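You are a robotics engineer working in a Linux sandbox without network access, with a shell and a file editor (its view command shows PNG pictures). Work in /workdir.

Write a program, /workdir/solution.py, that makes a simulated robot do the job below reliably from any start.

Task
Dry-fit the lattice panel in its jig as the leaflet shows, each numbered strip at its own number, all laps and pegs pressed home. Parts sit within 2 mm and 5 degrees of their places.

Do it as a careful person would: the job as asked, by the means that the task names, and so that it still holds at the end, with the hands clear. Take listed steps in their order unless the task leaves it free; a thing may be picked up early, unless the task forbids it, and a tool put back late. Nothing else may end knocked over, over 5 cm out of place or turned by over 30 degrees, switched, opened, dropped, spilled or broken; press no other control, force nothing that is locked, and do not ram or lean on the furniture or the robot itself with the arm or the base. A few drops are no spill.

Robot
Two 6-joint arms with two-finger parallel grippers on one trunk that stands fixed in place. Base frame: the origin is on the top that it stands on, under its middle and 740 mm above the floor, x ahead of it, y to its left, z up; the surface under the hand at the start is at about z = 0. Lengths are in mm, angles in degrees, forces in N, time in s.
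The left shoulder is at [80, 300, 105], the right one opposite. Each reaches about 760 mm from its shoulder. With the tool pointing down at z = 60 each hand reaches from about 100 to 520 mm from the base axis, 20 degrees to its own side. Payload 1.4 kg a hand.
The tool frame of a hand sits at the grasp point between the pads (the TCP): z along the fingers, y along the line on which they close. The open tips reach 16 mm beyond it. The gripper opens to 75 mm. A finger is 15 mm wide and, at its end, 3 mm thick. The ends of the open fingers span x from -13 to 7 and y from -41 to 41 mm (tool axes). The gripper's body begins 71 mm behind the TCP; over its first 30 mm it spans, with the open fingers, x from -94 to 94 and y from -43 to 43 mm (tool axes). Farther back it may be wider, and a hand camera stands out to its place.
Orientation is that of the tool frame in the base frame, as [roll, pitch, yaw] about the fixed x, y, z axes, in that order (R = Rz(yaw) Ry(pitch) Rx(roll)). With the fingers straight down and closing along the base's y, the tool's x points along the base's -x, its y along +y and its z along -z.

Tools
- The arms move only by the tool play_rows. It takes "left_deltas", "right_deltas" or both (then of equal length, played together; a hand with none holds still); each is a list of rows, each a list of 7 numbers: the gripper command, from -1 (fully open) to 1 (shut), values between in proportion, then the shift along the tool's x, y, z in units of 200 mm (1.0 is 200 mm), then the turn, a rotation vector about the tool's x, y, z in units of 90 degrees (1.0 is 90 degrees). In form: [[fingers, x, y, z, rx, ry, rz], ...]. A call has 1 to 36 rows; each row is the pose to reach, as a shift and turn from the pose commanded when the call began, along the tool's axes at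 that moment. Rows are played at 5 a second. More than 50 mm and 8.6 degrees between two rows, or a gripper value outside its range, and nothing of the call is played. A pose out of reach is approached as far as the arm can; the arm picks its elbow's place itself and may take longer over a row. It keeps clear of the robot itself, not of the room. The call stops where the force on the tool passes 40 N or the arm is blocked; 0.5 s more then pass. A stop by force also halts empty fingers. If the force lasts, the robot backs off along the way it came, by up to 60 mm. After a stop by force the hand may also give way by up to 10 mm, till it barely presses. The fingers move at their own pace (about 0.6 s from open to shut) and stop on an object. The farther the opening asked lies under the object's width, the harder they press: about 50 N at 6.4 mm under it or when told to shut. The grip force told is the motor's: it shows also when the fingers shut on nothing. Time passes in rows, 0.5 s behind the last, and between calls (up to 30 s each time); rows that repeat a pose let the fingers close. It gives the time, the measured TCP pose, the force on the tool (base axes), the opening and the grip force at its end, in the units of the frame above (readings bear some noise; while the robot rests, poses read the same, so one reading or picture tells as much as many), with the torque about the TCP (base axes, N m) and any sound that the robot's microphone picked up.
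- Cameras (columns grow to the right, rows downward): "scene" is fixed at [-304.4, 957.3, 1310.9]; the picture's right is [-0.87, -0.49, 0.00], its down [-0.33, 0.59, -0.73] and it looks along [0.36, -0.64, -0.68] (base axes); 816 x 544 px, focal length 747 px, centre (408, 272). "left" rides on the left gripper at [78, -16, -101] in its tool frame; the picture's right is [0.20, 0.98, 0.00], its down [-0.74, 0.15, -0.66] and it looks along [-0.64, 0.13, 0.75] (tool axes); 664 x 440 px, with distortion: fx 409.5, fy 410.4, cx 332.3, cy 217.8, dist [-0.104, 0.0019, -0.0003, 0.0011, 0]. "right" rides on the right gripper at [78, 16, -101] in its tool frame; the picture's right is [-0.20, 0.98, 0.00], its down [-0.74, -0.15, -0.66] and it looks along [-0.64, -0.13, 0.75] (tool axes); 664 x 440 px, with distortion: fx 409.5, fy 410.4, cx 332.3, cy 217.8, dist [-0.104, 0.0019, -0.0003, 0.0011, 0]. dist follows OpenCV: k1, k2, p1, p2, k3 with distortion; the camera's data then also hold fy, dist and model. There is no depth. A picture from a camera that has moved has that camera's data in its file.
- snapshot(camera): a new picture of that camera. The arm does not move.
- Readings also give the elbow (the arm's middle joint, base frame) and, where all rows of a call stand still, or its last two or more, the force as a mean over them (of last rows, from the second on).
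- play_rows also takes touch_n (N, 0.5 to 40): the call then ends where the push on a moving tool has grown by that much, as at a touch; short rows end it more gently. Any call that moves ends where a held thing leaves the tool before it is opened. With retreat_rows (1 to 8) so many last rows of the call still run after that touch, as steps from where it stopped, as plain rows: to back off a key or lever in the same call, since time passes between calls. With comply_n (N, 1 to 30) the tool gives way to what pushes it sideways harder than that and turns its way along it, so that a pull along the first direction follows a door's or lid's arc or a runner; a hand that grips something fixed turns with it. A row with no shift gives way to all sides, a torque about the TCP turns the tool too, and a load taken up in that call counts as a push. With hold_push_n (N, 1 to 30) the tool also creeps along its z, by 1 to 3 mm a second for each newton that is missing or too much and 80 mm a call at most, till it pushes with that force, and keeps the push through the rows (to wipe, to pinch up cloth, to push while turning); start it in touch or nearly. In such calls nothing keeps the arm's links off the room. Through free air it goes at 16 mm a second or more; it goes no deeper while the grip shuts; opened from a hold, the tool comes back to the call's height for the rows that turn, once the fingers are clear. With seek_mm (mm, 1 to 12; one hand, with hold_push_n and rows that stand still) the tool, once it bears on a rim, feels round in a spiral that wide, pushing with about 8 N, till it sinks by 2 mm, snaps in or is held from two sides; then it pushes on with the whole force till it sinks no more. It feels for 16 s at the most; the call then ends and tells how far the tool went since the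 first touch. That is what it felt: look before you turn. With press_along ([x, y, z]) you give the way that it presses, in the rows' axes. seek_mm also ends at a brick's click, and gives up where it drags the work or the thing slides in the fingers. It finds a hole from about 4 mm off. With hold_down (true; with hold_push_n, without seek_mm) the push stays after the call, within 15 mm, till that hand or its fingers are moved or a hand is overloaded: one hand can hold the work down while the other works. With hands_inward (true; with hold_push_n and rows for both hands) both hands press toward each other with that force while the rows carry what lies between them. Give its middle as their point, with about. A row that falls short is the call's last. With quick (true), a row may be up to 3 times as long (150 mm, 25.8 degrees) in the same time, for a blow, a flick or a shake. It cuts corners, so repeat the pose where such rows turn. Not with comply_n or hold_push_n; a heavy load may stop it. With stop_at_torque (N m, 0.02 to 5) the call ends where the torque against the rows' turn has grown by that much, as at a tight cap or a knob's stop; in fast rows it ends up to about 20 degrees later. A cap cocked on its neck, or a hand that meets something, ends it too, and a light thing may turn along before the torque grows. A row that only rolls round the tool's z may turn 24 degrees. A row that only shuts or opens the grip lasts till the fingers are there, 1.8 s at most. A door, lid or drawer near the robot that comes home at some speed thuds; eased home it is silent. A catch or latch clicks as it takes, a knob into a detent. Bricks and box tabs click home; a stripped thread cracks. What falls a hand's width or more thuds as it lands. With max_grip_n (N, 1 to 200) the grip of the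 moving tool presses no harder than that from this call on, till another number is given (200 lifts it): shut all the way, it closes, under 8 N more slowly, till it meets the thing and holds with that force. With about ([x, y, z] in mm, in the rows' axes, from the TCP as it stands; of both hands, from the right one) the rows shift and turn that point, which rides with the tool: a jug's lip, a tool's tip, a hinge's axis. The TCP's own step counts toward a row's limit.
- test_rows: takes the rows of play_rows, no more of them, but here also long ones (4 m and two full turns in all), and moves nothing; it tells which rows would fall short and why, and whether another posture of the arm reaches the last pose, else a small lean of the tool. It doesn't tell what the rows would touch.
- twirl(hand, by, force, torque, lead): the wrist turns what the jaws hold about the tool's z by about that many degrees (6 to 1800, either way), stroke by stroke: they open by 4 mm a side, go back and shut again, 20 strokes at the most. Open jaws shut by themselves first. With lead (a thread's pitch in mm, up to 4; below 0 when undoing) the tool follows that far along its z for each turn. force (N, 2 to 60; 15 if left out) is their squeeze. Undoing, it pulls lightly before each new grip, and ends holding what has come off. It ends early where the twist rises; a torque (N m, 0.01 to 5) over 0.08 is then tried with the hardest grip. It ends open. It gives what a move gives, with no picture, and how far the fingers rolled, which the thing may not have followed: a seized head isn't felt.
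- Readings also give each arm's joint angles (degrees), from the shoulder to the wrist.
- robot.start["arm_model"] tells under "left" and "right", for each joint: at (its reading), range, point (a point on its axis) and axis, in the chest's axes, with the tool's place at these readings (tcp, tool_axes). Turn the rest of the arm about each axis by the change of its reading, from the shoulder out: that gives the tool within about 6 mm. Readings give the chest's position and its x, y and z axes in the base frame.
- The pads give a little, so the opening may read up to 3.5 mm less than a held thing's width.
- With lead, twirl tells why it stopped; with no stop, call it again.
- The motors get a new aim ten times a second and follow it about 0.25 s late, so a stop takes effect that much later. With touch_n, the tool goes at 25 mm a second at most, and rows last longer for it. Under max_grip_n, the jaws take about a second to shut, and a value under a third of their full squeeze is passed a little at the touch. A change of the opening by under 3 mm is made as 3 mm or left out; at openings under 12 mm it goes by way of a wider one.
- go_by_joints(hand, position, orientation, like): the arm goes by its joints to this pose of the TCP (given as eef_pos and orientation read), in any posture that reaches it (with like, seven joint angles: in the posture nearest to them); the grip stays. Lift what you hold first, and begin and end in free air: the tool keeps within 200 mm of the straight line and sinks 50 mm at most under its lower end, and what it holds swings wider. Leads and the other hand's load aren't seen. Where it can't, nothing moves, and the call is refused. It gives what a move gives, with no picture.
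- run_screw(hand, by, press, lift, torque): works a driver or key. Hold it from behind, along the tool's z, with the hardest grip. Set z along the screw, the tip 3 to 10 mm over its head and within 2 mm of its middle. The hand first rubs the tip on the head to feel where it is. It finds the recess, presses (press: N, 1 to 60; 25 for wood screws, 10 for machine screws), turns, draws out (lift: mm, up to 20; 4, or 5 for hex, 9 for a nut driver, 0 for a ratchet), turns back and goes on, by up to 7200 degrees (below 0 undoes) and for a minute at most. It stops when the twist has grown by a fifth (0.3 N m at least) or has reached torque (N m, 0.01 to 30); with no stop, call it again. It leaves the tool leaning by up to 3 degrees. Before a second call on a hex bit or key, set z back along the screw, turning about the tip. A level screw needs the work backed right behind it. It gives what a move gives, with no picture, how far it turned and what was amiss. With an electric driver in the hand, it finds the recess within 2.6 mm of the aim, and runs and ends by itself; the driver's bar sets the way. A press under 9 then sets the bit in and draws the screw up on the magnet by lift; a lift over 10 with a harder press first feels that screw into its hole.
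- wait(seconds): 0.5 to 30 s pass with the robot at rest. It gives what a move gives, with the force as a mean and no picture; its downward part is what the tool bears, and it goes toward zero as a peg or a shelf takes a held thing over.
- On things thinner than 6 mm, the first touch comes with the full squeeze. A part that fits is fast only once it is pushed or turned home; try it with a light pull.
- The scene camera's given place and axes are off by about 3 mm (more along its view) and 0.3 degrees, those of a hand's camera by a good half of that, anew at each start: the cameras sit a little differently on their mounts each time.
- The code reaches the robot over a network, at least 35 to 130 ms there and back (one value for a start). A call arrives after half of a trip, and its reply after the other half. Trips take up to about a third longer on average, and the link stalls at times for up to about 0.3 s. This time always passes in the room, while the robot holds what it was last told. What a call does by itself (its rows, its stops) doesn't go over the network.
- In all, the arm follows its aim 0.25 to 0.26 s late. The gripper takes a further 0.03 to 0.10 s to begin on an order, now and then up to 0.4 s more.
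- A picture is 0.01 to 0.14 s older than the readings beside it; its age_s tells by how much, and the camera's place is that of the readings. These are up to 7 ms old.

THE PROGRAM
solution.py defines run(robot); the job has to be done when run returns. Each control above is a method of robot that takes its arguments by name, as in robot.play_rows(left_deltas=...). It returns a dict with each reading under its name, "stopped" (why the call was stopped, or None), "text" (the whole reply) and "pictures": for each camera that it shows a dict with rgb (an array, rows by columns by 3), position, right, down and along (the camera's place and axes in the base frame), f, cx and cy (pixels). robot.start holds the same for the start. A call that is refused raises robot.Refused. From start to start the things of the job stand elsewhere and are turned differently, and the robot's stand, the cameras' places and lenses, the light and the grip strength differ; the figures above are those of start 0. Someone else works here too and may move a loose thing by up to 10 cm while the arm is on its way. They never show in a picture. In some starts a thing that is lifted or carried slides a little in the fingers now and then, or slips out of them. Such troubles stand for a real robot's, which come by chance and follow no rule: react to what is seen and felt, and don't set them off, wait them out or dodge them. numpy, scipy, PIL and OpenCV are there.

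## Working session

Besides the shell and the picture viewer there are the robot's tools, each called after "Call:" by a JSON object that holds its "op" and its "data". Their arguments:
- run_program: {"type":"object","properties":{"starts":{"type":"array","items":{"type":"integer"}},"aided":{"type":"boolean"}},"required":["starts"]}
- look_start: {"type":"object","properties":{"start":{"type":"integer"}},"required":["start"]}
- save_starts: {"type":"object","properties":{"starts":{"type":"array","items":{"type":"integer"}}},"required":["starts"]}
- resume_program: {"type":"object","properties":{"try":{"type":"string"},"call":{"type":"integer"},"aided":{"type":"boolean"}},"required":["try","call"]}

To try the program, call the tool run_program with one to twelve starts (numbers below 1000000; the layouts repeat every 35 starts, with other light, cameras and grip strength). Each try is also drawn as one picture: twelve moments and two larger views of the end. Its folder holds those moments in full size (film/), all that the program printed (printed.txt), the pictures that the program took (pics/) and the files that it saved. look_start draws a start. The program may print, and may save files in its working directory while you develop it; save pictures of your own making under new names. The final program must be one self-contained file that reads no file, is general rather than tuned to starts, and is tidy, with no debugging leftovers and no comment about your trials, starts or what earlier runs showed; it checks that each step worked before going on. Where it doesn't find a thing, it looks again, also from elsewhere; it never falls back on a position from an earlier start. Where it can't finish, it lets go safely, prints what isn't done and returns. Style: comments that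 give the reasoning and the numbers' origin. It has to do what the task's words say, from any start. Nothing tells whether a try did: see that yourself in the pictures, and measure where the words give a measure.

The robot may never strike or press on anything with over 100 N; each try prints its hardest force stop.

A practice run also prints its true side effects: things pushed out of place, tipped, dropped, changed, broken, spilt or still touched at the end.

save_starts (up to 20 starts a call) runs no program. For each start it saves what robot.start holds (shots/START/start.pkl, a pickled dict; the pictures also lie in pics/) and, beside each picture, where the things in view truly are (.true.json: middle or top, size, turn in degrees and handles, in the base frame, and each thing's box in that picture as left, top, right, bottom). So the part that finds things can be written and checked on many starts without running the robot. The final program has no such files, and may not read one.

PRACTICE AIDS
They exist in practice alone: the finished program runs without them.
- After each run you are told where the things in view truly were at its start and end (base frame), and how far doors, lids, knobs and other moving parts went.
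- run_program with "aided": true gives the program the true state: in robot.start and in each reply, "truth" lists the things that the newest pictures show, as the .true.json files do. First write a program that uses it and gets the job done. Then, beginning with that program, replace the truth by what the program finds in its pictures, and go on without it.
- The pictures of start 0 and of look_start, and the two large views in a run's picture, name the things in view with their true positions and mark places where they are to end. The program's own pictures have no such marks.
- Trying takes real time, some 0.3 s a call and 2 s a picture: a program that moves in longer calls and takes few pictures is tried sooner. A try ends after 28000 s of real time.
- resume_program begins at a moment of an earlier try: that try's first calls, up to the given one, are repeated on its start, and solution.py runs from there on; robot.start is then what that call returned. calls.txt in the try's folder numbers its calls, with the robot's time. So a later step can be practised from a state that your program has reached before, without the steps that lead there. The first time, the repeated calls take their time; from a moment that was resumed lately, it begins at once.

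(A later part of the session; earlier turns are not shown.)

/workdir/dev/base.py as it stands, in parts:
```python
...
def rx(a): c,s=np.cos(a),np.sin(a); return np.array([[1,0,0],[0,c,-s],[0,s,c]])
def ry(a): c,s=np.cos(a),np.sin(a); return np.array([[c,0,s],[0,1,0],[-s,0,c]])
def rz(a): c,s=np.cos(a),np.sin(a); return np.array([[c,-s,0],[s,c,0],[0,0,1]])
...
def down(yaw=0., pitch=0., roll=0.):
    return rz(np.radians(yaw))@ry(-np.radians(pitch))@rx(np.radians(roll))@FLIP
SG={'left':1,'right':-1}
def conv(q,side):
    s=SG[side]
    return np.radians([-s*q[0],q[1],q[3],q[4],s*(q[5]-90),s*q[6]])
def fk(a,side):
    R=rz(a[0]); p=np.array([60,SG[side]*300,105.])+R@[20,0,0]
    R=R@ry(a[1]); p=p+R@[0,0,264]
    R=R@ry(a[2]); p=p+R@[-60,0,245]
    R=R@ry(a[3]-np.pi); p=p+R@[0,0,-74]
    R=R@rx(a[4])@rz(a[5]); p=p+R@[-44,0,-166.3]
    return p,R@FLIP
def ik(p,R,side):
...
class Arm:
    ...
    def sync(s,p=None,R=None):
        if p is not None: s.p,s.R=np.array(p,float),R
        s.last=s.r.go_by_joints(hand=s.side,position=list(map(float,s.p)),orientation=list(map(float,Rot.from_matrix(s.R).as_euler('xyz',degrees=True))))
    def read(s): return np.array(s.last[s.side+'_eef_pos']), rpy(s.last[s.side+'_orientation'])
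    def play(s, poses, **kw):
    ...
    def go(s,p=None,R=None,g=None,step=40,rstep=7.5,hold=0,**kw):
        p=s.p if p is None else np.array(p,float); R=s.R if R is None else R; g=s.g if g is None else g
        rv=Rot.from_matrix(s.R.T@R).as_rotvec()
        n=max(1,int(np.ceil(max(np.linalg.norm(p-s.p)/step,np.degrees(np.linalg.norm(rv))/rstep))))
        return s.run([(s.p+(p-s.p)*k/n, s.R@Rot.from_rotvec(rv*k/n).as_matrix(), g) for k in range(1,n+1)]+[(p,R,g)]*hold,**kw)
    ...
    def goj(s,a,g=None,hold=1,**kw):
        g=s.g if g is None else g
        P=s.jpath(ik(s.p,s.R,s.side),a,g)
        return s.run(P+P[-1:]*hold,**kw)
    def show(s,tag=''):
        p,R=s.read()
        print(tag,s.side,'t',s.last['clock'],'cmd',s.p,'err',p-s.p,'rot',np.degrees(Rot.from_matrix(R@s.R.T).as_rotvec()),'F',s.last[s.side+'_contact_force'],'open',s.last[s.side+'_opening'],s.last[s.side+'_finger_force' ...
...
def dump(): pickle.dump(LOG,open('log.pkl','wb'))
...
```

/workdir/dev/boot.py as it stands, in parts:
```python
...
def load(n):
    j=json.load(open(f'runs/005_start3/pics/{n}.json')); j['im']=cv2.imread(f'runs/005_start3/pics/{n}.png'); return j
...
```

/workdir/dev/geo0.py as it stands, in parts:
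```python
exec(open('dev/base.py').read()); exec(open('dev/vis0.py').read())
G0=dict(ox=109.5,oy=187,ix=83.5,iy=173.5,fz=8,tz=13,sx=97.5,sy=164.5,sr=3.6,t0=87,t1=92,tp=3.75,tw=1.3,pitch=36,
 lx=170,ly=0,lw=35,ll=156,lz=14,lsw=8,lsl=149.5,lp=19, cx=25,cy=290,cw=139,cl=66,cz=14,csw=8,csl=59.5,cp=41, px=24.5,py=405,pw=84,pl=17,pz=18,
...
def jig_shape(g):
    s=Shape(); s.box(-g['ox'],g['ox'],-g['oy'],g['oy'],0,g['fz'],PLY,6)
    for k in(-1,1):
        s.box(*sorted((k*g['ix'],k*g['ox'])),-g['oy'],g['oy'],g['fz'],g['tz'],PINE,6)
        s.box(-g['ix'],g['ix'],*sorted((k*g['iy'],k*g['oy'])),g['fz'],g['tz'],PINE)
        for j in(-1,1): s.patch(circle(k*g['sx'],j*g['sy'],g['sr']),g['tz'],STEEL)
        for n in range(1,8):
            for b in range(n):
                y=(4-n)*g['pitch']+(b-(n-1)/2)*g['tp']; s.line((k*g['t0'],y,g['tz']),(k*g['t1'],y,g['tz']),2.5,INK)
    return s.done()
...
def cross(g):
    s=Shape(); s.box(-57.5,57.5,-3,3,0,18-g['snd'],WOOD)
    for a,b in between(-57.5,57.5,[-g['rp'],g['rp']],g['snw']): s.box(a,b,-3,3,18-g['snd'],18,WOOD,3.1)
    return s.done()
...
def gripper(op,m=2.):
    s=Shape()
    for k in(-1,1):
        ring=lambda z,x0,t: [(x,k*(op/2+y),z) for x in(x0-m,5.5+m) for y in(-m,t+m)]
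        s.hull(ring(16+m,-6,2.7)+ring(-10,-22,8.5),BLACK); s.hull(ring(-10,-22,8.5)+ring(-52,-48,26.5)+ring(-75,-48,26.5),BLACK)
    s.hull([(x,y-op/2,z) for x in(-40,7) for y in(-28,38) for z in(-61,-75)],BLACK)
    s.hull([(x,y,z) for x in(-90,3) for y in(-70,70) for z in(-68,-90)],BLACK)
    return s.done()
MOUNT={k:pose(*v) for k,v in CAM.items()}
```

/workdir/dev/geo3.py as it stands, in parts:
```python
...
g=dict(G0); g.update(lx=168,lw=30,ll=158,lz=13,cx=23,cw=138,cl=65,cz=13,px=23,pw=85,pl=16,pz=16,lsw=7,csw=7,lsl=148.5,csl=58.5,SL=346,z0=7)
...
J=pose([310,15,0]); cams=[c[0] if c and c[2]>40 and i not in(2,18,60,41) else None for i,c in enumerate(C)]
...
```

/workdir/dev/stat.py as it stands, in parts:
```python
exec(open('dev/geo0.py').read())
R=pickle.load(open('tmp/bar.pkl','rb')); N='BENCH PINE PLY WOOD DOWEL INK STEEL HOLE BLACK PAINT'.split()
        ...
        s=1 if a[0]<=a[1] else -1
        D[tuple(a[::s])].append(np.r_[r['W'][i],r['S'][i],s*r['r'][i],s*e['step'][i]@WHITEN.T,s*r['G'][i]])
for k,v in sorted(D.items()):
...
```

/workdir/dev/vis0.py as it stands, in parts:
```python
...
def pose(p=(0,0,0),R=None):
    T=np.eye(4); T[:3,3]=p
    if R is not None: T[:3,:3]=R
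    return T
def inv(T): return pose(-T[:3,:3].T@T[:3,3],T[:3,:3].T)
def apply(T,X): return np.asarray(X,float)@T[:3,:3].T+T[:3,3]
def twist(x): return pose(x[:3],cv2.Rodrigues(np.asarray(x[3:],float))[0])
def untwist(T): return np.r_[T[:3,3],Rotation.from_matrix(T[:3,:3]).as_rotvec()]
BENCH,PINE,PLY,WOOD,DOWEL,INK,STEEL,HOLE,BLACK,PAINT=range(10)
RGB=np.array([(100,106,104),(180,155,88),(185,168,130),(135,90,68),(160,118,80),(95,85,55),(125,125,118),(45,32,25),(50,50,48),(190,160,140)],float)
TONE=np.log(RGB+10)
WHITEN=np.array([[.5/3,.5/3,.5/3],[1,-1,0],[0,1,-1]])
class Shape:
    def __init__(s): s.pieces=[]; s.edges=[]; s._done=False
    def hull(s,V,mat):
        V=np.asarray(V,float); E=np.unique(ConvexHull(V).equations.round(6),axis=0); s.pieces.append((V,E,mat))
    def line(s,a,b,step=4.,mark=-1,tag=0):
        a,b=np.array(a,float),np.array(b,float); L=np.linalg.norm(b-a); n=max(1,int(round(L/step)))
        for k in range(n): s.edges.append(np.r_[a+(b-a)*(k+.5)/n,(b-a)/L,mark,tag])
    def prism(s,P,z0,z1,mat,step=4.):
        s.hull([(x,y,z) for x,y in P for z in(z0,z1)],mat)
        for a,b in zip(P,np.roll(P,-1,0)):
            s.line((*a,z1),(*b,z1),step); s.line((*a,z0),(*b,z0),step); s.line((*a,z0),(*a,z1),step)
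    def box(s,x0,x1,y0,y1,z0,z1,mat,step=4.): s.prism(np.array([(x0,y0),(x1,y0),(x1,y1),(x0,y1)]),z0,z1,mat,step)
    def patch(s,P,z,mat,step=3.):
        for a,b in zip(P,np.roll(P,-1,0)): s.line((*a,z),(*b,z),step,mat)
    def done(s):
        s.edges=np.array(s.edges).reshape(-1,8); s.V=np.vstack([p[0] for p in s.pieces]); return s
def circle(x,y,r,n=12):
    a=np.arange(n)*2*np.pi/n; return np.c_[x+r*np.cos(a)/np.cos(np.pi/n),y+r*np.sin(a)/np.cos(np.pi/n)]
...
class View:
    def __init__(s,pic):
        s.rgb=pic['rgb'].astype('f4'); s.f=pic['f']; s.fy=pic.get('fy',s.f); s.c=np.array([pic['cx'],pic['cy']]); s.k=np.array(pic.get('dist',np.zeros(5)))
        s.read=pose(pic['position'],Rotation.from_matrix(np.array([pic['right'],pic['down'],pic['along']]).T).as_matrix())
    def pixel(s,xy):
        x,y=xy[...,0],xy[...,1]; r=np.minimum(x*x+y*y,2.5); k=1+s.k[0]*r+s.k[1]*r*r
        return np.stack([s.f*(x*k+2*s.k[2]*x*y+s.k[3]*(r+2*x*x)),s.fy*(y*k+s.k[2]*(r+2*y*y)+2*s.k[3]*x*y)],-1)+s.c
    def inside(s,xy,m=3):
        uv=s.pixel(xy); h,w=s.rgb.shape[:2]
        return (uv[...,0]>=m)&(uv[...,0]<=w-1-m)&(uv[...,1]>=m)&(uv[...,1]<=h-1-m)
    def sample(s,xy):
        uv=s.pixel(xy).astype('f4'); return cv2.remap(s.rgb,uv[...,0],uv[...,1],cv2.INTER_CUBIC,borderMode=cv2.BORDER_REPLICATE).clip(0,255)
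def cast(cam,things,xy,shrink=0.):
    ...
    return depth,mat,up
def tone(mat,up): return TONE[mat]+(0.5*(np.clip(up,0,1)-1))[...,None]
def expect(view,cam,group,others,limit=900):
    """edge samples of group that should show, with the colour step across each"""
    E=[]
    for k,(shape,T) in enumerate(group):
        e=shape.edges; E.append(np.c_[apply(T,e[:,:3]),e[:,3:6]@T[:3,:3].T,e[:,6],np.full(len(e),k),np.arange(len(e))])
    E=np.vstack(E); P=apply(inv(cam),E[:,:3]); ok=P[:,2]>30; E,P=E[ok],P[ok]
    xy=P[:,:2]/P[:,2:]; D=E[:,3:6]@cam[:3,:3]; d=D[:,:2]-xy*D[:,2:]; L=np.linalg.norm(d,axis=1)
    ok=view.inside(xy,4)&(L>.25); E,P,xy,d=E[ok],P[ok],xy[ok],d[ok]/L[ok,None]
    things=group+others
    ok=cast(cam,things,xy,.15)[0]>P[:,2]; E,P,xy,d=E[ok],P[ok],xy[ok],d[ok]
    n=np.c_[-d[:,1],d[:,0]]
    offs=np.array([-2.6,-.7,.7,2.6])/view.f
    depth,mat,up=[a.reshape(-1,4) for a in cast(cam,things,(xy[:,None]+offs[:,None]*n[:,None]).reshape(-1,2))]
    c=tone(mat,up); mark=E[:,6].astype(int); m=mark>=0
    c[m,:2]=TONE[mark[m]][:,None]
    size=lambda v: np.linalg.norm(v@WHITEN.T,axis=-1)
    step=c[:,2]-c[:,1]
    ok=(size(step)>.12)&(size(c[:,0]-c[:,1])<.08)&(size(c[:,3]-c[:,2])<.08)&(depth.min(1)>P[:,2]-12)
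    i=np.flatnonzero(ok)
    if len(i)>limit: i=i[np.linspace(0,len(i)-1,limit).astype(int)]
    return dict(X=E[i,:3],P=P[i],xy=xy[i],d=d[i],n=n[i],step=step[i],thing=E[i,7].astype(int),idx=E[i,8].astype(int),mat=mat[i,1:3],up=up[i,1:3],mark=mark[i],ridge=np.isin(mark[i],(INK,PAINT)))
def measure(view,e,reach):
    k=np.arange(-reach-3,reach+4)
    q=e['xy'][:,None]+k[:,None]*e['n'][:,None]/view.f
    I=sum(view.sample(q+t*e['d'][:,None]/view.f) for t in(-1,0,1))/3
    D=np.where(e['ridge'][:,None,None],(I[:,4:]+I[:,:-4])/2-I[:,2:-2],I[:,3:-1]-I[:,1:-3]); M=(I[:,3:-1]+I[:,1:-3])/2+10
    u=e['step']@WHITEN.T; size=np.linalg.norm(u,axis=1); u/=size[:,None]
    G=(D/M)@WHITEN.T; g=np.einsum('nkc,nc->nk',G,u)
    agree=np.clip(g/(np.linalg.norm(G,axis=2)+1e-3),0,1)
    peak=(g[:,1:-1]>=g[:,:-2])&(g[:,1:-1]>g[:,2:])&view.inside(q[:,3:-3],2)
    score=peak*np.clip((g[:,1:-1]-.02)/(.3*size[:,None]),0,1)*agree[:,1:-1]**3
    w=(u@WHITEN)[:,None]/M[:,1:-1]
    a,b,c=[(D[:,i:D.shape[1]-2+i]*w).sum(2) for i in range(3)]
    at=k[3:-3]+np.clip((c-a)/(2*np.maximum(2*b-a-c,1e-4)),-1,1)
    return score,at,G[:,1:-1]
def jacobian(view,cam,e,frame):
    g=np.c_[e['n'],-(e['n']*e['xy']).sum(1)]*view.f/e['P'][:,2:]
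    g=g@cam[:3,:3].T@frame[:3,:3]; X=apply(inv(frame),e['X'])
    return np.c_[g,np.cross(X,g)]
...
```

View /workdir/tmp/a.png

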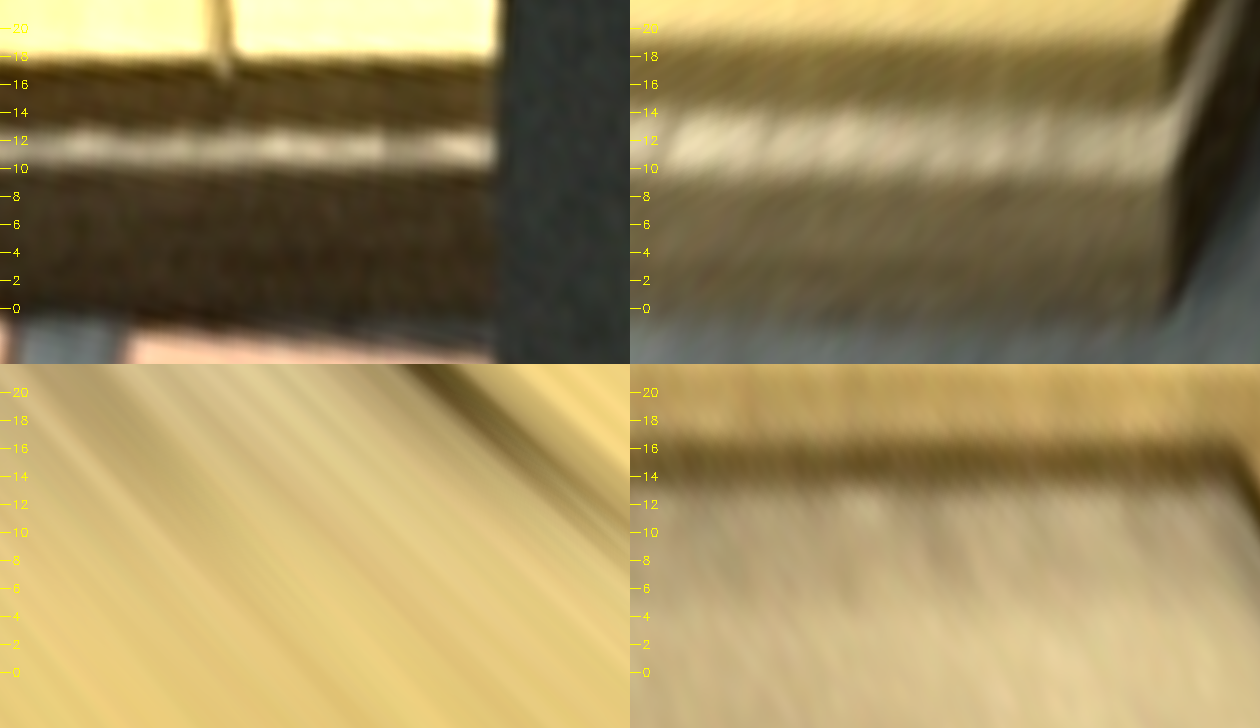

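```bash
cd /workdir; python3 - <<'EOF'
s=open('dev/vis0.py').read()
a=s.index("RGB=np.array"); b=s.index("class Shape")
s=s[:a]+'''RGB=np.array([(100,104,102),(178,152,88),(182,165,128),(135,90,68),(160,120,82),(100,84,40),(125,125,112),(45,30,24),(50,50,48),(190,150,130)],float)
LUMA=np.array([.299,.587,.114])
YCC=np.array([LUMA,3*([1,0,0]-LUMA),2*([0,0,1]-LUMA)])
TONE=RGB@YCC.T
'''+s[b:]
s=s.replace("s.rgb=pic['rgb'].astype('f4');","s.rgb=pic['rgb'].astype('f4'); s.ycc=cv2.transform(s.rgb,YCC);")
s=s.replace("def sample(s,xy):\n","def feat(s,xy):\n        uv=s.pixel(xy).astype('f4'); return cv2.remap(s.ycc,uv[...,0],uv[...,1],cv2.INTER_CUBIC,borderMode=cv2.BORDER_REPLICATE)\n    def sample(s,xy):\n")
s=s.replace("def tone(mat,up): return TONE[mat]+(0.5*(np.clip(up,0,1)-1))[...,None]","def tone(mat,up): return TONE[mat]*(.48+.52*np.clip(up,0,1))[...,None]")
a=s.index("    size=lambda"); b=s.index("    i=np.flatnonzero(ok)\n    if len(i)>limit")
s=s[:a]+'''    steps=np.diff(c,axis=1)/((c[:,1:,:1]+c[:,:-1,:1])/2+10); size=np.linalg.norm(steps,axis=2); step=steps[:,1]
    ok=(size[:,1]>.3)&(size[:,0]<.2)&(size[:,2]<.2)&(depth.min(1)>P[:,2]-12)
'''+s[b:]
a=s.index("def measure"); b=s.index("def jacobian")
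s=s[:a]+'''def measure(view,e,reach):
    k=np.arange(-reach-3,reach+4)
    q=e['xy'][:,None]+k[:,None]*e['n'][:,None]/view.f
    I=sum(view.feat(q+t*e['d'][:,None]/view.f) for t in(-1,0,1))/3
    D=I[:,4:]-I[:,:-4]; D[...,0]=I[:,3:-1,0]-I[:,1:-3,0]
    D[e['ridge']]=((I[:,4:]+I[:,:-4])/2-I[:,2:-2])[e['ridge']]
    M=np.maximum(I[:,3:-1,:1]+I[:,1:-3,:1],0)/2+10
    size=np.linalg.norm(e['step'],axis=1); u=e['step']/size[:,None]; u[e['ridge'],1:]=0; u/=np.linalg.norm(u,axis=1)[:,None]+1e-9
    G=D/M; g=np.einsum('nkc,nc->nk',G,u); raw=np.einsum('nkc,nc->nk',D,u)
    agree=np.clip(g/(np.linalg.norm(G,axis=2)+1e-3),0,1)
    a,b,c=raw[:,:-2],raw[:,1:-1],raw[:,2:]
    peak=(b>=a)&(b>c)&view.inside(q[:,3:-3],2)
    score=peak*np.clip((g[:,1:-1]-.04)/(.3*size[:,None]),0,1)*agree[:,1:-1]**3
    at=k[3:-3]+np.clip((c-a)/(2*np.maximum(2*b-a-c,1e-4)),-.5,.5)
    return score,at,G[:,1:-1]
'''+s[b:]
s=s.replace('''    def box(s''','''    def bar(s,P,T,L,mat,step):
        f=lambda p,z: apply(T,[p[0],p[1],z])
        s.hull([f(p,z) for p in P for z in(-L,L)],mat)
        for a,b in zip(P,np.roll(P,-1,0)):
            s.line(f(a,-L),f(a,L),step); s.line(f(a,L),f(b,L),step); s.line(f(a,-L),f(b,-L),step)
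    def box(s''')
open('dev/vis0.py','w').write(s)
s=open('dev/geo0.py').read()
a=s.index("    s=Shape(); s.box(-g['ox']"); b=s.index("        for j in(-1,1): s.patch(circle(k*g['sx']")
s=s[:a]+'''    s=Shape(); s.box(-g['bx'],g['bx'],-g['by'],g['by'],0,g['fz'],PLY,6)
    prof=lambda i,o: np.array([(i,g['fz']),(o,g['fz']),(o,g['tz']),(i+g['ch'],g['tz']),(i,g['tz']-g['cv'])])
    for k in(-1,1):
        s.bar(prof(g['ix'],g['ox']),pose(R=np.array([[k,0,0],[0,0,1],[0,1,0]])),g['oy'],PINE,6)
        s.bar(prof(g['iy'],g['oy']),pose(R=np.array([[0,0,1],[k,0,0],[0,1,0]])),g['ix'],PINE,4)
'''+s[b:]
s=s.replace("G0=dict(","G0=dict(bx=111,by=189,ch=1.,cv=1.,")
s=s.replace("for x in(-40,7) for y in(-28,38)","for x in(-3,7) for y in(-28,38)").replace("for x in(-90,3) for y in(-70,70) for z in(-68,-90)","for x in(0,5) for y in(-70,70) for z in(-68,-90)")
open('dev/geo0.py','w').write(s)
s=open('dev/stat.py').read().replace("e['step'][i]@WHITEN.T","e['step'][i]"); open('dev/stat.py','w').write(s)
EOF
export OMP_NUM_THREADS=1; python3 dev/geo3.py 7 "g.update(fz=12,tz=17,ix=83.4,iy=173.4,lnd=9,lnw=7,SL=345.5)"; python3 dev/stat.py
```

```text
0 0.812 2.9
1 0.811 1.27
2 0.825 0.06
3 0.826 0.29
4 0.826 0.19
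5 0.795 0.23
6 0.793 0.25
bx=111.36 by=189.59 ch=1.58 cv=2.12 ox=109.50 oy=187.78 ix=83.51 iy=173.79 fz=12.03 tz=18.02 sx=97.48 sy=165.35 t0=87.00? t1=92.00? tp=3.72 pitch=36.10 lx=169.90 ly=0.01 lw=29.77 ll=162.20 lz=11.85 lsw=7.26 lsl=149.76 lp=19.01 cx=25.01 cy=290.53 cw=140.11 cl=66.09 cz=11.90 csw=7.67 csl=59.58 cp=41.04 px=25.00 py=405.81 pw=90.11 pl=16.01 pz=15.91 nw=7.33 nd=6.94 hr=4.09 hx=157.01 lap=140.71 rlap=50.32? rhx=67.02 snw=6.82 snd=9.37 lnw=6.44? lnd=4.13 rp=18.07 pr=3.89 sp=36.00 s1x=10.45 s1y=-234.80 s1a=-5.42 s2x=35.82 s2y=-306.55 s2a=-1.83 r1x=41.95 r1y=-425.96 r1a=59.70 r2x=202.95 r2y=-434.51 r2a=-44.98 c1x=-163.60 c1y=166.27 c1a=-69.10 c2x=-0.09 c2y=207.36 c2a=6.46
0:0.81 1:0.70 2:0.81 3:0.78 4:0.60 5:0.71 6:0.84 7:0.83 8:0.80 9:0.82 10:0.74 11:0.84 12:0.80 13:0.73 14:0.83 15:0.74 16:0.84 17:0.72 18:0.62 19:0.79 20:0.82 21:0.80 22:0.83 23:0.82 24:0.76 25:0.82 26:0.81 27:0.80 28:0.82 29:0.83 30:0.78 31:0.80 32:0.81 33:0.74 34:0.85 35:0.78 36:0.83 37:0.74 38:0.72 39:0.84 40:0.80 41:0.89 42:0.71 43:0.81 44:0.78 45:0.82 46:0.86 47:0.83 48:0.86 49:0.82 50:0.75 51:0.77 52:0.83 53:0.82 54:0.74 55:0.81 56:0.81 57:0.81 58:0.71 59:0.74 60:0.76 61:0.75
('*HOLE', 'WOOD^') 787 W 0.88 S 0.90 bias -0.01 mad 0.12 exp [ 0.87  0.89 -0.6 ] got [ 0.86  0.61 -0.54] [0.24 0.22 0.19]
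('*INK', 'PINE^') 2538 W 0.69 S 0.72 bias -0.02 mad 0.15 exp [ 0.54  0.22 -0.32] got [ 0.52  0.09 -0.16] [0.26 0.09 0.15]
('*STEEL', 'PINE^') 862 W 0.81 S 0.85 bias 0.08 mad 0.15 exp [ 0.2   0.49 -0.72] got [ 0.41  0.43 -0.65] [0.24 0.09 0.13]
('BENCH^', 'DOWEL^') 103 W 0.56 S 0.95 bias 0.88 mad 0.49 exp [ 0.2   0.84 -0.72] got [ 0.12  0.52 -0.5 ] [0.13 0.09 0.09]
('BENCH^', 'DOWEL|') 209 W 0.83 S 0.88 bias 0.01 mad 0.17 exp [-0.45  0.59 -0.46] got [-0.31  0.55 -0.46] [0.17 0.09 0.12]
('BENCH^', 'PINE^') 3725 W 0.91 S 0.94 bias 0.02 mad 0.12 exp [ 0.36  0.61 -0.93] got [ 0.47  0.53 -0.77] [0.16 0.06 0.1 ]
('BENCH^', 'PINE|') 1754 W 0.83 S 0.92 bias 0.28 mad 0.12 exp [-0.3   0.45 -0.62] got [-0.29  0.4  -0.48] [0.15 0.07 0.1 ]
('BENCH^', 'PLY^') 188 W 0.58 S 0.95 bias 0.75 mad 0.55 exp [ 0.44  0.39 -0.52] got [ 0.41  0.38 -0.53] [0.13 0.07 0.08]
('BENCH^', 'PLY|') 858 W 0.78 S 0.89 bias 0.34 mad 0.18 exp [-0.23  0.31 -0.35] got [-0.21  0.4  -0.44] [0.17 0.06 0.07]
('BENCH^', 'WOOD^') 5201 W 0.85 S 0.88 bias 0.02 mad 0.12 exp [-0.01  0.98 -0.58] got [ 0.15  0.74 -0.5 ] [0.21 0.12 0.1 ]
('BENCH^', 'WOOD|') 4877 W 0.78 S 0.86 bias 0.25 mad 0.16 exp [-0.63  0.66 -0.36] got [-0.44  0.52 -0.3 ] [0.23 0.13 0.11]
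('DOWEL^', 'DOWEL|') 103 W 0.18 S 0.42 bias -0.21 mad 1.32 exp [-0.64 -0.48  0.45] got [-0.16 -0.07  0.08] [0.12 0.07 0.07]
('DOWEL^', 'PINE^') 144 W 0.43 S 0.55 bias 0.01 mad 0.46 exp [ 0.17 -0.14 -0.25] got [ 0.2  -0.01 -0.18] [0.13 0.07 0.09]
('DOWEL|', 'PINE^') 340 W 0.63 S 0.76 bias 0.12 mad 0.24 exp [ 0.78  0.26 -0.73] got [ 0.48  0.04 -0.28] [0.2  0.08 0.1 ]
('PINE^', 'PINE^') 2623 W 0.34 S 0.76 bias -0.41 mad 1.00 exp [-0.23 -0.11  0.19] got [ 0.08  0.02 -0.07] [0.33 0.12 0.24]
('PINE^', 'PINE|') 5422 W 0.93 S 0.95 bias 0.07 mad 0.09 exp [-0.43 -0.22  0.37] got [-0.62 -0.24  0.4 ] [0.19 0.08 0.13]
('PINE^', 'PLY^') 1558 W 0.58 S 0.70 bias 0.30 mad 0.39 exp [ 0.31 -0.08  0.17] got [ 0.02 -0.16  0.27] [0.17 0.09 0.15]
('PINE^', 'WOOD^') 3088 W 0.62 S 0.73 bias -0.04 mad 0.26 exp [-0.38  0.19  0.46] got [-0.19  0.13  0.25] [0.17 0.09 0.09]
('PINE^', 'WOOD|') 7823 W 0.92 S 0.96 bias 0.01 mad 0.10 exp [-0.94 -0.25  0.88] got [-0.83 -0.2   0.59] [0.16 0.11 0.13]
('PINE|', 'PLY^') 2773 W 0.75 S 0.76 bias -0.07 mad 0.09 exp [ 0.72  0.09 -0.11] got [ 0.54 -0.04  0.02] [0.17 0.06 0.09]
('PINE|', 'WOOD^') 223 W 0.53 S 0.55 bias 0.04 mad 0.13 exp [ 0.29  0.67 -0.04] got [ 0.79  0.57 -0.28] [0.2  0.2  0.16]
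('PINE|', 'WOOD|') 143 W 0.16 S 0.42 bias -1.95 mad 1.60 exp [-0.35  0.17  0.43] got [-0.3   0.07  0.21] [0.4  0.28 0.34]
('PLY^', 'PLY|') 704 W 0.74 S 0.92 bias 0.51 mad 0.24 exp [-0.65 -0.19  0.3 ] got [-0.51 -0.11  0.15] [0.13 0.07 0.08]
('WOOD^', 'WOOD|') 9385 W 0.83 S 0.87 bias 0.11 mad 0.13 exp [-0.62 -0.63  0.4 ] got [-0.57 -0.36  0.27] [0.17 0.17 0.14]
```

```bash
cd /workdir
cat > dev/cal0.py <<'EOF'
exec(open('dev/geo0.py').read())
from scipy.optimize import least_squares
LL=pickle.load(open('runs/005_start3/log.pkl','rb')); L=[e for e in LL if 'snap' in e]
g,cams=pickle.load(open('tmp/ba.pkl','rb')); R=pickle.load(open('tmp/bar.pkl','rb')); J=pose([310,15,0])
def frames(a,side):
    out=[]; R=rz(a[0]); p=np.array([60,SG[side]*300,105.]); out.append((p,R[:,2])); p=p+R@[20,0,0]
    R=R@ry(a[1]); out.append((p,R[:,1])); p=p+R@[0,0,264]
    R=R@ry(a[2]); out.append((p,R[:,1])); p=p+R@[-60,0,245]
    R=R@ry(a[3]-np.pi); out.append((p,R[:,1])); p=p+R@[0,0,-74]; out.append((p,R[:,0]))
    R=R@rx(a[4]); out.append((p,R[:,2])); R=R@rz(a[5]); return out,p+R@[-10,0,-60]
def grav(a,side):
    F,com=frames(a,side); M=[(1,(F[1][0]+F[2][0])/2,1.4),(2,(F[2][0]+F[3][0])/2,1.0),(3,F[4][0],.4),(5,com,.9)]
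    return np.array([sum(np.cross(c-p,[0,0,-9.81*m])@ax for k,c,m in M if k>=j)/1000 for j,(p,ax) in enumerate(F)])
for side in('right','left'):
    D=[]; prev=None
    for i,e in enumerate(L):
        if e['side']!=side: continue
        v=View(e['rep']['pictures'][side]); T=v.read@inv(MOUNT[side]); a=ik(T[:3,3],T[:3,:3],side); ac=ik(*e['cmd'][:2],side)
        st=e['state']; a2=conv(st[side+'_joint angles'],side)
        if prev is None: prev=ac
        e2=R[i]; Jc=jacobian(v,cams[i],e2['e'],cams[i]); info=Jc.T*e2['W']@Jc/(len(Jc)/40*.25)
        D.append(dict(a=a,ac=ac,dir=np.tanh(np.degrees(ac-prev)/1.),tau=grav(a,side),cam=J@cams[i],cov=np.linalg.inv(info),a2=a2)); prev=ac
    D=D[1:]
    print(side,'cam vs joint readings',np.degrees(np.std([d['a']-d['a2'] for d in D],0)), 'meas sd',np.median([np.sqrt(np.diag(d['cov'])) for d in D],0)*[1,1,1,57,57,57])
    for j in range(6):
        A=np.array([[1,d['dir'][j],d['tau'][j]] for d in D]); y=np.degrees([d['a'][j]-d['ac'][j] for d in D]); x=np.linalg.lstsq(A,y,rcond=1e-6)[0]; print(' tracking',j,x,(y-A@x).std().round(3),'tau',A[:,2].mean().round(2),A[:,2].std().round(2))
    def err(x,d):
        a=d['a']+np.radians(x[:6]+x[6:12]*d['tau']+x[12:18]*d['dir']+x[30:36]*np.sin(d['a'])+x[36:42]*np.cos(d['a']))
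        return untwist(inv(d['cam'])@twist(x[24:30]*[1,1,1,.0175,.0175,.0175])@pose(*fk(a,side))@MOUNT[side]@twist(x[18:24]*[1,1,1,.0175,.0175,.0175]))
    for name,sd in [('off',[2]*6+[0]*12+[2,2,2,.2,.2,.2]+[0]*18),('off+grav',[2]*6+[1]*6+[0]*6+[2,2,2,.2,.2,.2]+[0]*18),('+back',[2]*6+[1]*6+[.5]*6+[2,2,2,.2,.2,.2]+[0]*18),('+base',[2]*6+[1]*6+[.5]*6+[2,2,2,.2,.2,.2]+[2,2,2,.3,.3,.3]+[0]*12),('+ecc',[2]*6+[1]*6+[.5]*6+[2,2,2,.2,.2,.2]+[0]*6+[1]*12)]:
        sd=np.array(sd)+1e-6
        Ws=[np.linalg.cholesky(np.linalg.inv(d['cov']+np.diag([.3,.3,.3,.001,.001,.001])**2)).T for d in D]
        r=least_squares(lambda z: np.concatenate([W@err(z*sd,d) for d,W in zip(D,Ws)]+[z]),np.zeros(42),loss='soft_l1')
        x=r.x*sd; E=np.array([err(x,d) for d in D])*[1,1,1,57.3,57.3,57.3]
        print(name,'cost',round(r.cost),'mad',np.median(np.abs(E),0)*1.48,'\n    ',*[x[k:k+6] for k in range(0,42,6) if sd[k]>1e-3])
EOF
python3 dev/cal0.py
```

```text
right cam vs joint readings [0.07 0.07 0.11 0.06 0.04 0.07] meas sd [0.47 0.44 0.27 0.09 0.09 0.05]
 tracking 0 [-0.02 -0.21  0.  ] 0.304 tau 0.0 0.0
 tracking 1 [-0.14 -0.51  0.04] 0.376 tau 5.68 2.45
 tracking 2 [-5.23 -0.19  1.15] 0.657 tau 4.46 0.16
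 tracking 3 [ 0.02 -0.23 -0.37] 0.377 tau 0.05 0.18
 tracking 4 [-0.01 -0.26  0.22] 0.126 tau -0.0 0.12
 tracking 5 [ 0.09 -0.38 -4.82] 0.314 tau 0.0 0.01
off cost 322 mad [0.69 0.97 1.37 0.2  0.32 0.22] 
     [-1.04  0.73  0.08  0.18  2.78  3.82] [ 0.48  1.85 -2.77 -0.17 -0.03 -0.07]
off+grav cost 283 mad [0.65 0.88 0.91 0.13 0.23 0.21] 
     [-1.05  0.54  2.14  0.49  2.75  3.83] [ 0.    0.02 -0.55  1.39  1.8  -1.38] [ 0.56  0.58 -1.35  0.01  0.01 -0.03]
+back cost 229 mad [0.51 0.59 1.01 0.1  0.11 0.18] 
     [-1.08  0.45  2.87  0.73  2.75  3.85] [ 0.    0.03 -0.77  1.47  1.61 -0.8 ] [-0.16 -0.04  0.05 -0.02 -0.06 -0.06] [ 0.44 -0.09 -0.56 -0.04 -0.02 -0.06]
+base cost 43 mad [0.45 0.31 0.25 0.05 0.05 0.06] 
     [-1.23  0.32  0.24  0.9   3.4   3.78] [ 0.    0.04 -0.09  0.89  0.96 -0.08] [-0.13 -0.03 -0.02 -0.04 -0.04 -0.03] [ 0.5   0.91 -1.49 -0.14  0.02 -0.02] [ 3.69 -1.34 -5.19 -0.31 -0.82  0.18]
+ecc cost 209 mad [0.66 0.69 0.87 0.14 0.18 0.14] 
     [-0.72  0.71  3.61 -0.32  2.51  3.77] [ 0.   -0.05 -0.93  1.41  2.31  0.04] [-0.13 -0.03  0.04 -0.06 -0.06 -0.09] [ 0.56  0.9  -1.73  0.01 -0.01 -0.05] [-0.39  0.44  0.3   0.72  0.54  0.1 ] [-0.18  0.19  0.27  0.08  0.24  0.16]
left cam vs joint readings [0.06 0.05 0.06 0.04 0.06 0.05] meas sd [0.49 0.57 0.31 0.13 0.1  0.05]
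 tracking 0 [ 0.08 -0.23  0.  ] 0.341 tau 0.0 0.0
 tracking 1 [-0.08 -0.44 -0.  ] 0.281 tau 5.45 2.04
 tracking 2 [-0.25 -0.45  0.08] 0.369 tau 4.45 0.18
 tracking 3 [ 0.05 -0.2  -0.17] 0.261 tau 0.03 0.18
 tracking 4 [-0.04 -0.41  0.43] 0.133 tau 0.02 0.15
 tracking 5 [ 0.01 -0.3  -9.17] 0.316 tau -0.0 0.01
off cost 295 mad [2.25 1.82 1.37 0.26 0.32 0.18] 
     [-1.03 -0.42  1.8  -2.34  2.26  2.62] [-0.72  3.54 -4.41 -0.14  0.06  0.05]
off+grav cost 277 mad [2.21 2.02 1.43 0.27 0.28 0.24] 
     [-1.01 -0.96  0.96 -2.11  2.25  2.63] [-0.    0.07  0.17 -0.16 -0.33  0.01] [-0.96  3.17 -3.35 -0.14  0.05  0.05]
+back cost 260 mad [1.83 1.98 1.1  0.3  0.23 0.18] 
     [-1.03 -0.98  1.53 -1.99  2.28  2.64] [ 0.    0.08  0.   -0.07 -0.52 -0.52] [-0.06 -0.1  -0.05 -0.03 -0.08 -0.07] [-0.99  2.72 -2.95 -0.15  0.04  0.04]
+base cost 48 mad [0.26 0.37 0.23 0.05 0.06 0.03] 
     [-0.69  0.15 -0.19 -1.24  1.95  2.16] [0.   0.04 0.08 0.54 0.71 0.25] [-0.13 -0.04 -0.03 -0.05 -0.08 -0.03] [-1.04 -0.69  0.73 -0.08  0.1   0.1 ] [-2.38 -0.86  0.15 -0.08 -0.64  0.17]
+ecc cost 235 mad [1.78 1.59 1.19 0.32 0.27 0.19] 
     [-1.17 -1.87  2.05 -2.41  1.63  2.59] [ 0.    0.12 -0.02  0.25 -0.2  -0.12] [-0.14 -0.08 -0.04 -0.07 -0.09 -0.07] [-0.94  2.97 -3.54 -0.11  0.07  0.06] [ 0.19 -0.09 -0.3   0.4   0.3  -0.03] [ 0.32  0.66 -0.1  -0.5   0.64  0.05]
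```

```bash
cd /workdir
cat > dev/e4.py <<'EOF'
def run(robot):
    R=Arm(robot,'right'); A=R
    A.sync(A.p+[0,0,5],A.R)
    rng=np.random.default_rng(0)
    a0=ik(np.array([330,-170,80.]),down(20),'right')
    A.goj(a0)
    def rd(): return np.degrees(ik(*A.read(),'right')-a0)
    def cmd(seq,**kw): A.play([(*fk(a0+np.radians(d),'right'),-1) for d in seq],**kw)
    print('steps')
    for d in list(np.arange(0,2.1,.25))+list(np.arange(1.75,-2.1,-.25))+list(np.arange(-1.75,.1,.25)):
        cmd([np.full(6,d)]); print('%.2f'%d,rd(),np.array(A.last['right_contact_force']))
    print('dither')
    for k in range(8):
        t=rng.uniform(-1,1,6)
        cmd([t+amp*(-1)**i*np.array([1,1,-1,1,1,1]) for i,amp in enumerate(np.repeat([1.2,1,.85,.7,.55,.45,.35,.25,.15,0],1))]); print(rd()-t)
    print('slow dither')
    for k in range(8):
        t=rng.uniform(-1,1,6)
        cmd([t+amp*(-1)**(i//2)*np.array([1,1,-1,1,1,1]) for i,amp in enumerate(np.repeat([1.2,1,.85,.7,.55,.45,.35,.25,.15,0],2))]); print(rd()-t)
    print('wait'); A.last=robot.wait(seconds=5); print(rd()-t)
    cmd([np.full(6,3.)]); print(rd()-3)
    for k in range(3): A.last=robot.wait(seconds=2); print(rd()-3)
    A.go([330,-170,60],down(20),g=1,hold=3); A.show()
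    A.go([330,-170,10],step=5,touch_n=5); A.show('touch'); print(A.last['text'])
    for k in range(8):
        A.go(A.p-[0,0,2],hold=2); A.show('deeper')
    A.go(A.p+[0,0,30]); A.show()
    A.go(A.p-[0,0,12]); A.show()
    A.go(hold=12,hold_push_n=15); A.show('push');print(A.last['text'])
    A.go(hold=2); A.show('after')
    A.go(A.p+[0,0,30]); A.show()
    dump()
EOF
cat dev/base.py dev/e4.py > solution.py
```

```text
(no output)
```

Call:
{"op": "run_program", "data": {"starts": [2]}}

```text
start 2: the program crashed; ended at 91 s after 53 calls; force stops 0; side effects: none; picture: runs/007_start2/film.png
truly, at the start (base frame, mm): frame stile middle [250.0, -419.0, 8.0], turned 1.0 degrees; frame rail middle [316.0, -583.0, 8.0], turned 27.0 degrees; frame stile middle [372.0, -472.0, 8.0], turned 0.0 degrees; frame rail middle [567.0, -577.0, 8.0], turned -131.0 degrees; numbered cross strip middle [128.0, 120.0, 9.0], turned -46.0 degrees; numbered cross strip middle [253.0, 105.0, 16.0], turned -90.0 degrees; numbered cross strip middle [294.0, 105.0, 16.0], turned -90.0 degrees; numbered cross strip middle [335.0, 105.0, 16.0], turned -90.0 degrees; numbered cross strip middle [376.0, 105.0, 16.0], turned -90.0 degrees; numbered cross strip middle [417.0, 105.0, 16.0], turned -90.0 degrees; numbered cross strip middle [458.0, 105.0, 16.0], turned -90.0 degrees; long notched strip middle [461.0, -185.0, 16.0], turned -90.0 degrees; long notched strip middle [499.0, -185.0, 16.0], turned -90.0 degrees; corner peg middle [267.0, 220.0, 23.0], turned -90.0 degrees; corner peg middle [312.0, 220.0, 23.0], turned -90.0 degrees; corner peg middle [357.0, 220.0, 23.0], turned -90.0 degrees
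truly, at the end (base frame, mm): frame stile middle [250.0, -419.0, 8.0], turned 1.0 degrees; frame rail middle [316.0, -583.0, 8.0], turned 27.0 degrees; frame stile middle [372.0, -472.0, 8.0], turned 0.0 degrees; frame rail middle [567.0, -577.0, 8.0], turned -131.0 degrees; numbered cross strip middle [128.0, 120.0, 9.0], turned -46.0 degrees; numbered cross strip middle [253.0, 105.0, 16.0], turned -90.0 degrees; numbered cross strip middle [294.0, 105.0, 16.0], turned -90.0 degrees; numbered cross strip middle [335.0, 105.0, 16.0], turned -90.0 degrees; numbered cross strip middle [376.0, 105.0, 16.0], turned -90.0 degrees; numbered cross strip middle [417.0, 105.0, 16.0], turned -90.0 degrees; numbered cross strip middle [458.0, 105.0, 16.0], turned -90.0 degrees; long notched strip middle [461.0, -185.0, 16.0], turned -90.0 degrees; long notched strip middle [499.0, -185.0, 16.0], turned -90.0 degrees; corner peg middle [267.0, 220.0, 23.0], turned -90.0 degrees; corner peg middle [312.0, 220.0, 23.0], turned -90.0 degrees; corner peg middle [357.0, 220.0, 23.0], turned -90.0 degrees
2] [-0.1 -0.7 -1. ]
-0.75 [-0.53  0.11 -0.42 -0.47 -0.28 -0.57] [-0.5 -0.1 -0.7]
-1.00 [-0.76 -0.57 -0.45 -0.92 -0.7  -0.94] [ 0.3  0.6 -0.1]
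-1.25 [-1.06 -0.65 -0.74 -1.22 -0.99 -1.24] [-1.7  0.1 -0.6]
-1.50 [-1.34 -1.06 -0.88 -1.76 -1.11 -1.35] [1.6 0.3 0.9]
-1.75 [-1.4  -0.99 -1.22 -1.73 -1.48 -1.88] [ 0.  -0.1 -0.8]
-2.00 [-1.55 -1.25 -1.45 -2.12 -1.89 -1.93] [-0.2 -0.3 -0.3]
-1.75 [-1.57 -1.29 -1.39 -2.14 -1.79 -1.91] [-0.1 -0.5 -1. ]
-1.50 [-1.42 -1.33 -1.29 -2.11 -1.78 -1.86] [2.1 0.8 0.3]
-1.25 [-1.27 -1.27 -1.29 -1.7  -1.5  -1.61] [0.6 0.2 0. ]
-1.00 [-1.07 -1.16 -1.18 -1.34 -1.22 -1.42] [-2.1 -0.3 -0.2]
-0.75 [-0.69 -1.11 -0.87 -1.22 -1.15 -1.1 ] [0.8 1.  0.7]
-0.50 [-0.65 -1.01 -0.56 -0.76 -0.83 -0.65] [-1.3 -1.2 -0.5]
-0.25 [-0.42 -0.8  -0.17 -0.79 -0.47 -0.37] [0.7 0.1 0.4]
0.00 [-0.37 -0.55  0.07 -0.42 -0.08 -0.13] [-0.9 -0.5  0.4]
dither
[-0.1   0.06  0.5  -0.27  0.03 -0.  ]
[-0.09  0.06  0.32 -0.16  0.04 -0.03]
[-0.06  0.19  0.1   0.18 -0.08  0.17]
[-0.03  0.06  0.34 -0.09  0.04  0.04]
[-0.15  0.11  0.3  -0.35 -0.04  0.42]
[-0.12  0.09  0.44 -0.04  0.15  0.13]
[-0.06  0.26  0.22 -0.24 -0.09  0.04]
[-0.12  0.26  0.21 -0.16 -0.01 -0.01]
slow dither
[ 0.15 -0.03  0.53 -0.09 -0.03 -0.13]
[-0.02  0.2   0.09  0.06  0.05  0.14]
[ 0.08  0.06  0.25 -0.02  0.03  0.17]
[ 0.04  0.2   0.07  0.1  -0.04  0.  ]
[ 0.05  0.14  0.25 -0.16  0.03 -0.02]
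[-0.04  0.07  0.27 -0.07 -0.01  0.17]
[ 0.12 -0.08  0.26 -0.16 -0.09 -0.1 ]
[ 0.05 -0.11  0.34 -0.19 -0.01  0.08]
wait
[ 0.05 -0.11  0.34 -0.19 -0.01  0.08]
Traceback (most recent call last):
  File "solution.py", line 122, in run
    cmd([np.full(6,3.)]); print(rd()-3)
    ~~~^^^^^^^^^^^^^^^^^
  File "solution.py", line 109, in cmd
    def cmd(seq,**kw): A.play([(*fk(a0+np.radians(d),'right'),-1) for d in seq],**kw)
                       ~~~~~~^^^^^^^^^^^^^^^^^^^^^^^^^^^^^^^^^^^^^^^^^^^^^^^^^^^^^^^^
  File "solution.py", line 50, in play
    s.last=s.r.play_rows(**{s.side+'_deltas':rows},**kw)
           ~~~~~~~~~~~~~^^^^^^^^^^^^^^^^^^^^^^^^^^^^^^^^
Refused: row 1 steps farther than a row can; nothing moved
```

```bash
cd /workdir; grep -v "^left_\|^chest\|elbow" $(ls -d runs/*|tail -1)/printed.txt | cut -c1-260
```

```text
steps
0.00 [ 0.09  0.43 -0.52  0.76  0.46  0.11] [1.7 1.3 0.4]
0.25 [ 0.06  0.38 -0.08  0.56  0.47  0.15] [1.8 0.4 0.5]
0.50 [0.59 0.36 0.47 0.43 0.51 0.21] [ 0.3  0.  -0.7]
0.75 [0.83 0.41 0.71 0.64 0.54 0.37] [1.4 1.3 0.4]
1.00 [0.98 0.49 0.66 0.89 0.75 0.72] [-1.5 -1.2  0.8]
1.25 [1.02 0.92 0.95 1.26 1.12 1.08] [-1.  -0.5 -0.9]
1.50 [1.41 1.09 1.12 1.33 1.04 1.09] [-0.2  0.   0.5]
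1.75 [1.52 1.2  1.8  1.33 1.36 1.59] [ 0.9  0.  -0.2]
2.00 [1.66 1.31 1.78 1.72 1.67 1.75] [-0.7  1.  -0.1]
1.75 [1.59 1.39 1.94 1.58 1.68 1.73] [ 0.  -0.2 -0.6]
1.50 [1.39 1.35 1.98 1.48 1.57 1.82] [-0.9  0.4 -0.3]
1.25 [1.39 1.35 1.82 1.24 1.58 1.42] [-1.  -0.6 -1.4]
1.00 [1.25 1.29 1.73 1.21 1.28 1.16] [-0.2  0.3 -2.1]
0.75 [0.86 1.2  1.51 0.91 1.26 0.94] [-0.5  0.7  0.4]
0.50 [0.82 1.15 1.13 0.77 0.82 0.88] [ 0.2 -0.4 -1. ]
0.25 [0.56 0.93 0.9  0.25 0.37 0.34] [0.8 0.3 0.5]
0.00 [0.27 0.67 0.64 0.07 0.41 0.34] [ 1.   0.4 -0.7]
-0.25 [ 0.08  0.43  0.15  0.02  0.05 -0.18] [-0.8 -0.8 -1. ]
-0.50 [-0.38  0.36 -0.05 -0.31 -0.   -0.42] [-0.1 -0.7 -1. ]
-0.75 [-0.53  0.11 -0.42 -0.47 -0.28 -0.57] [-0.5 -0.1 -0.7]
-1.00 [-0.76 -0.57 -0.45 -0.92 -0.7  -0.94] [ 0.3  0.6 -0.1]
-1.25 [-1.06 -0.65 -0.74 -1.22 -0.99 -1.24] [-1.7  0.1 -0.6]
-1.50 [-1.34 -1.06 -0.88 -1.76 -1.11 -1.35] [1.6 0.3 0.9]
-1.75 [-1.4  -0.99 -1.22 -1.73 -1.48 -1.88] [ 0.  -0.1 -0.8]
-2.00 [-1.55 -1.25 -1.45 -2.12 -1.89 -1.93] [-0.2 -0.3 -0.3]
-1.75 [-1.57 -1.29 -1.39 -2.14 -1.79 -1.91] [-0.1 -0.5 -1. ]
-1.50 [-1.42 -1.33 -1.29 -2.11 -1.78 -1.86] [2.1 0.8 0.3]
-1.25 [-1.27 -1.27 -1.29 -1.7  -1.5  -1.61] [0.6 0.2 0. ]
-1.00 [-1.07 -1.16 -1.18 -1.34 -1.22 -1.42] [-2.1 -0.3 -0.2]
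-0.75 [-0.69 -1.11 -0.87 -1.22 -1.15 -1.1 ] [0.8 1.  0.7]
-0.50 [-0.65 -1.01 -0.56 -0.76 -0.83 -0.65] [-1.3 -1.2 -0.5]
-0.25 [-0.42 -0.8  -0.17 -0.79 -0.47 -0.37] [0.7 0.1 0.4]
0.00 [-0.37 -0.55  0.07 -0.42 -0.08 -0.13] [-0.9 -0.5  0.4]
dither
[-0.1   0.06  0.5  -0.27  0.03 -0.  ]
[-0.09  0.06  0.32 -0.16  0.04 -0.03]
[-0.06  0.19  0.1   0.18 -0.08  0.17]
[-0.03  0.06  0.34 -0.09  0.04  0.04]
[-0.15  0.11  0.3  -0.35 -0.04  0.42]
[-0.12  0.09  0.44 -0.04  0.15  0.13]
[-0.06  0.26  0.22 -0.24 -0.09  0.04]
[-0.12  0.26  0.21 -0.16 -0.01 -0.01]
slow dither
[ 0.15 -0.03  0.53 -0.09 -0.03 -0.13]
[-0.02  0.2   0.09  0.06  0.05  0.14]
[ 0.08  0.06  0.25 -0.02  0.03  0.17]
[ 0.04  0.2   0.07  0.1  -0.04  0.  ]
[ 0.05  0.14  0.25 -0.16  0.03 -0.02]
[-0.04  0.07  0.27 -0.07 -0.01  0.17]
[ 0.12 -0.08  0.26 -0.16 -0.09 -0.1 ]
[ 0.05 -0.11  0.34 -0.19 -0.01  0.08]
wait
[ 0.05 -0.11  0.34 -0.19 -0.01  0.08]
Traceback (most recent call last):
  File "solution.py", line 122, in run
    cmd([np.full(6,3.)]); print(rd()-3)
    ~~~^^^^^^^^^^^^^^^^^
  File "solution.py", line 109, in cmd
    def cmd(seq,**kw): A.play([(*fk(a0+np.radians(d),'right'),-1) for d in seq],**kw)
                       ~~~~~~^^^^^^^^^^^^^^^^^^^^^^^^^^^^^^^^^^^^^^^^^^^^^^^^^^^^^^^^
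  File "solution.py", line 50, in play
    s.last=s.r.play_rows(**{s.side+'_deltas':rows},**kw)
           ~~~~~~~~~~~~~^^^^^^^^^^^^^^^^^^^^^^^^^^^^^^^^
Refused: row 1 steps farther than a row can; nothing moved
```

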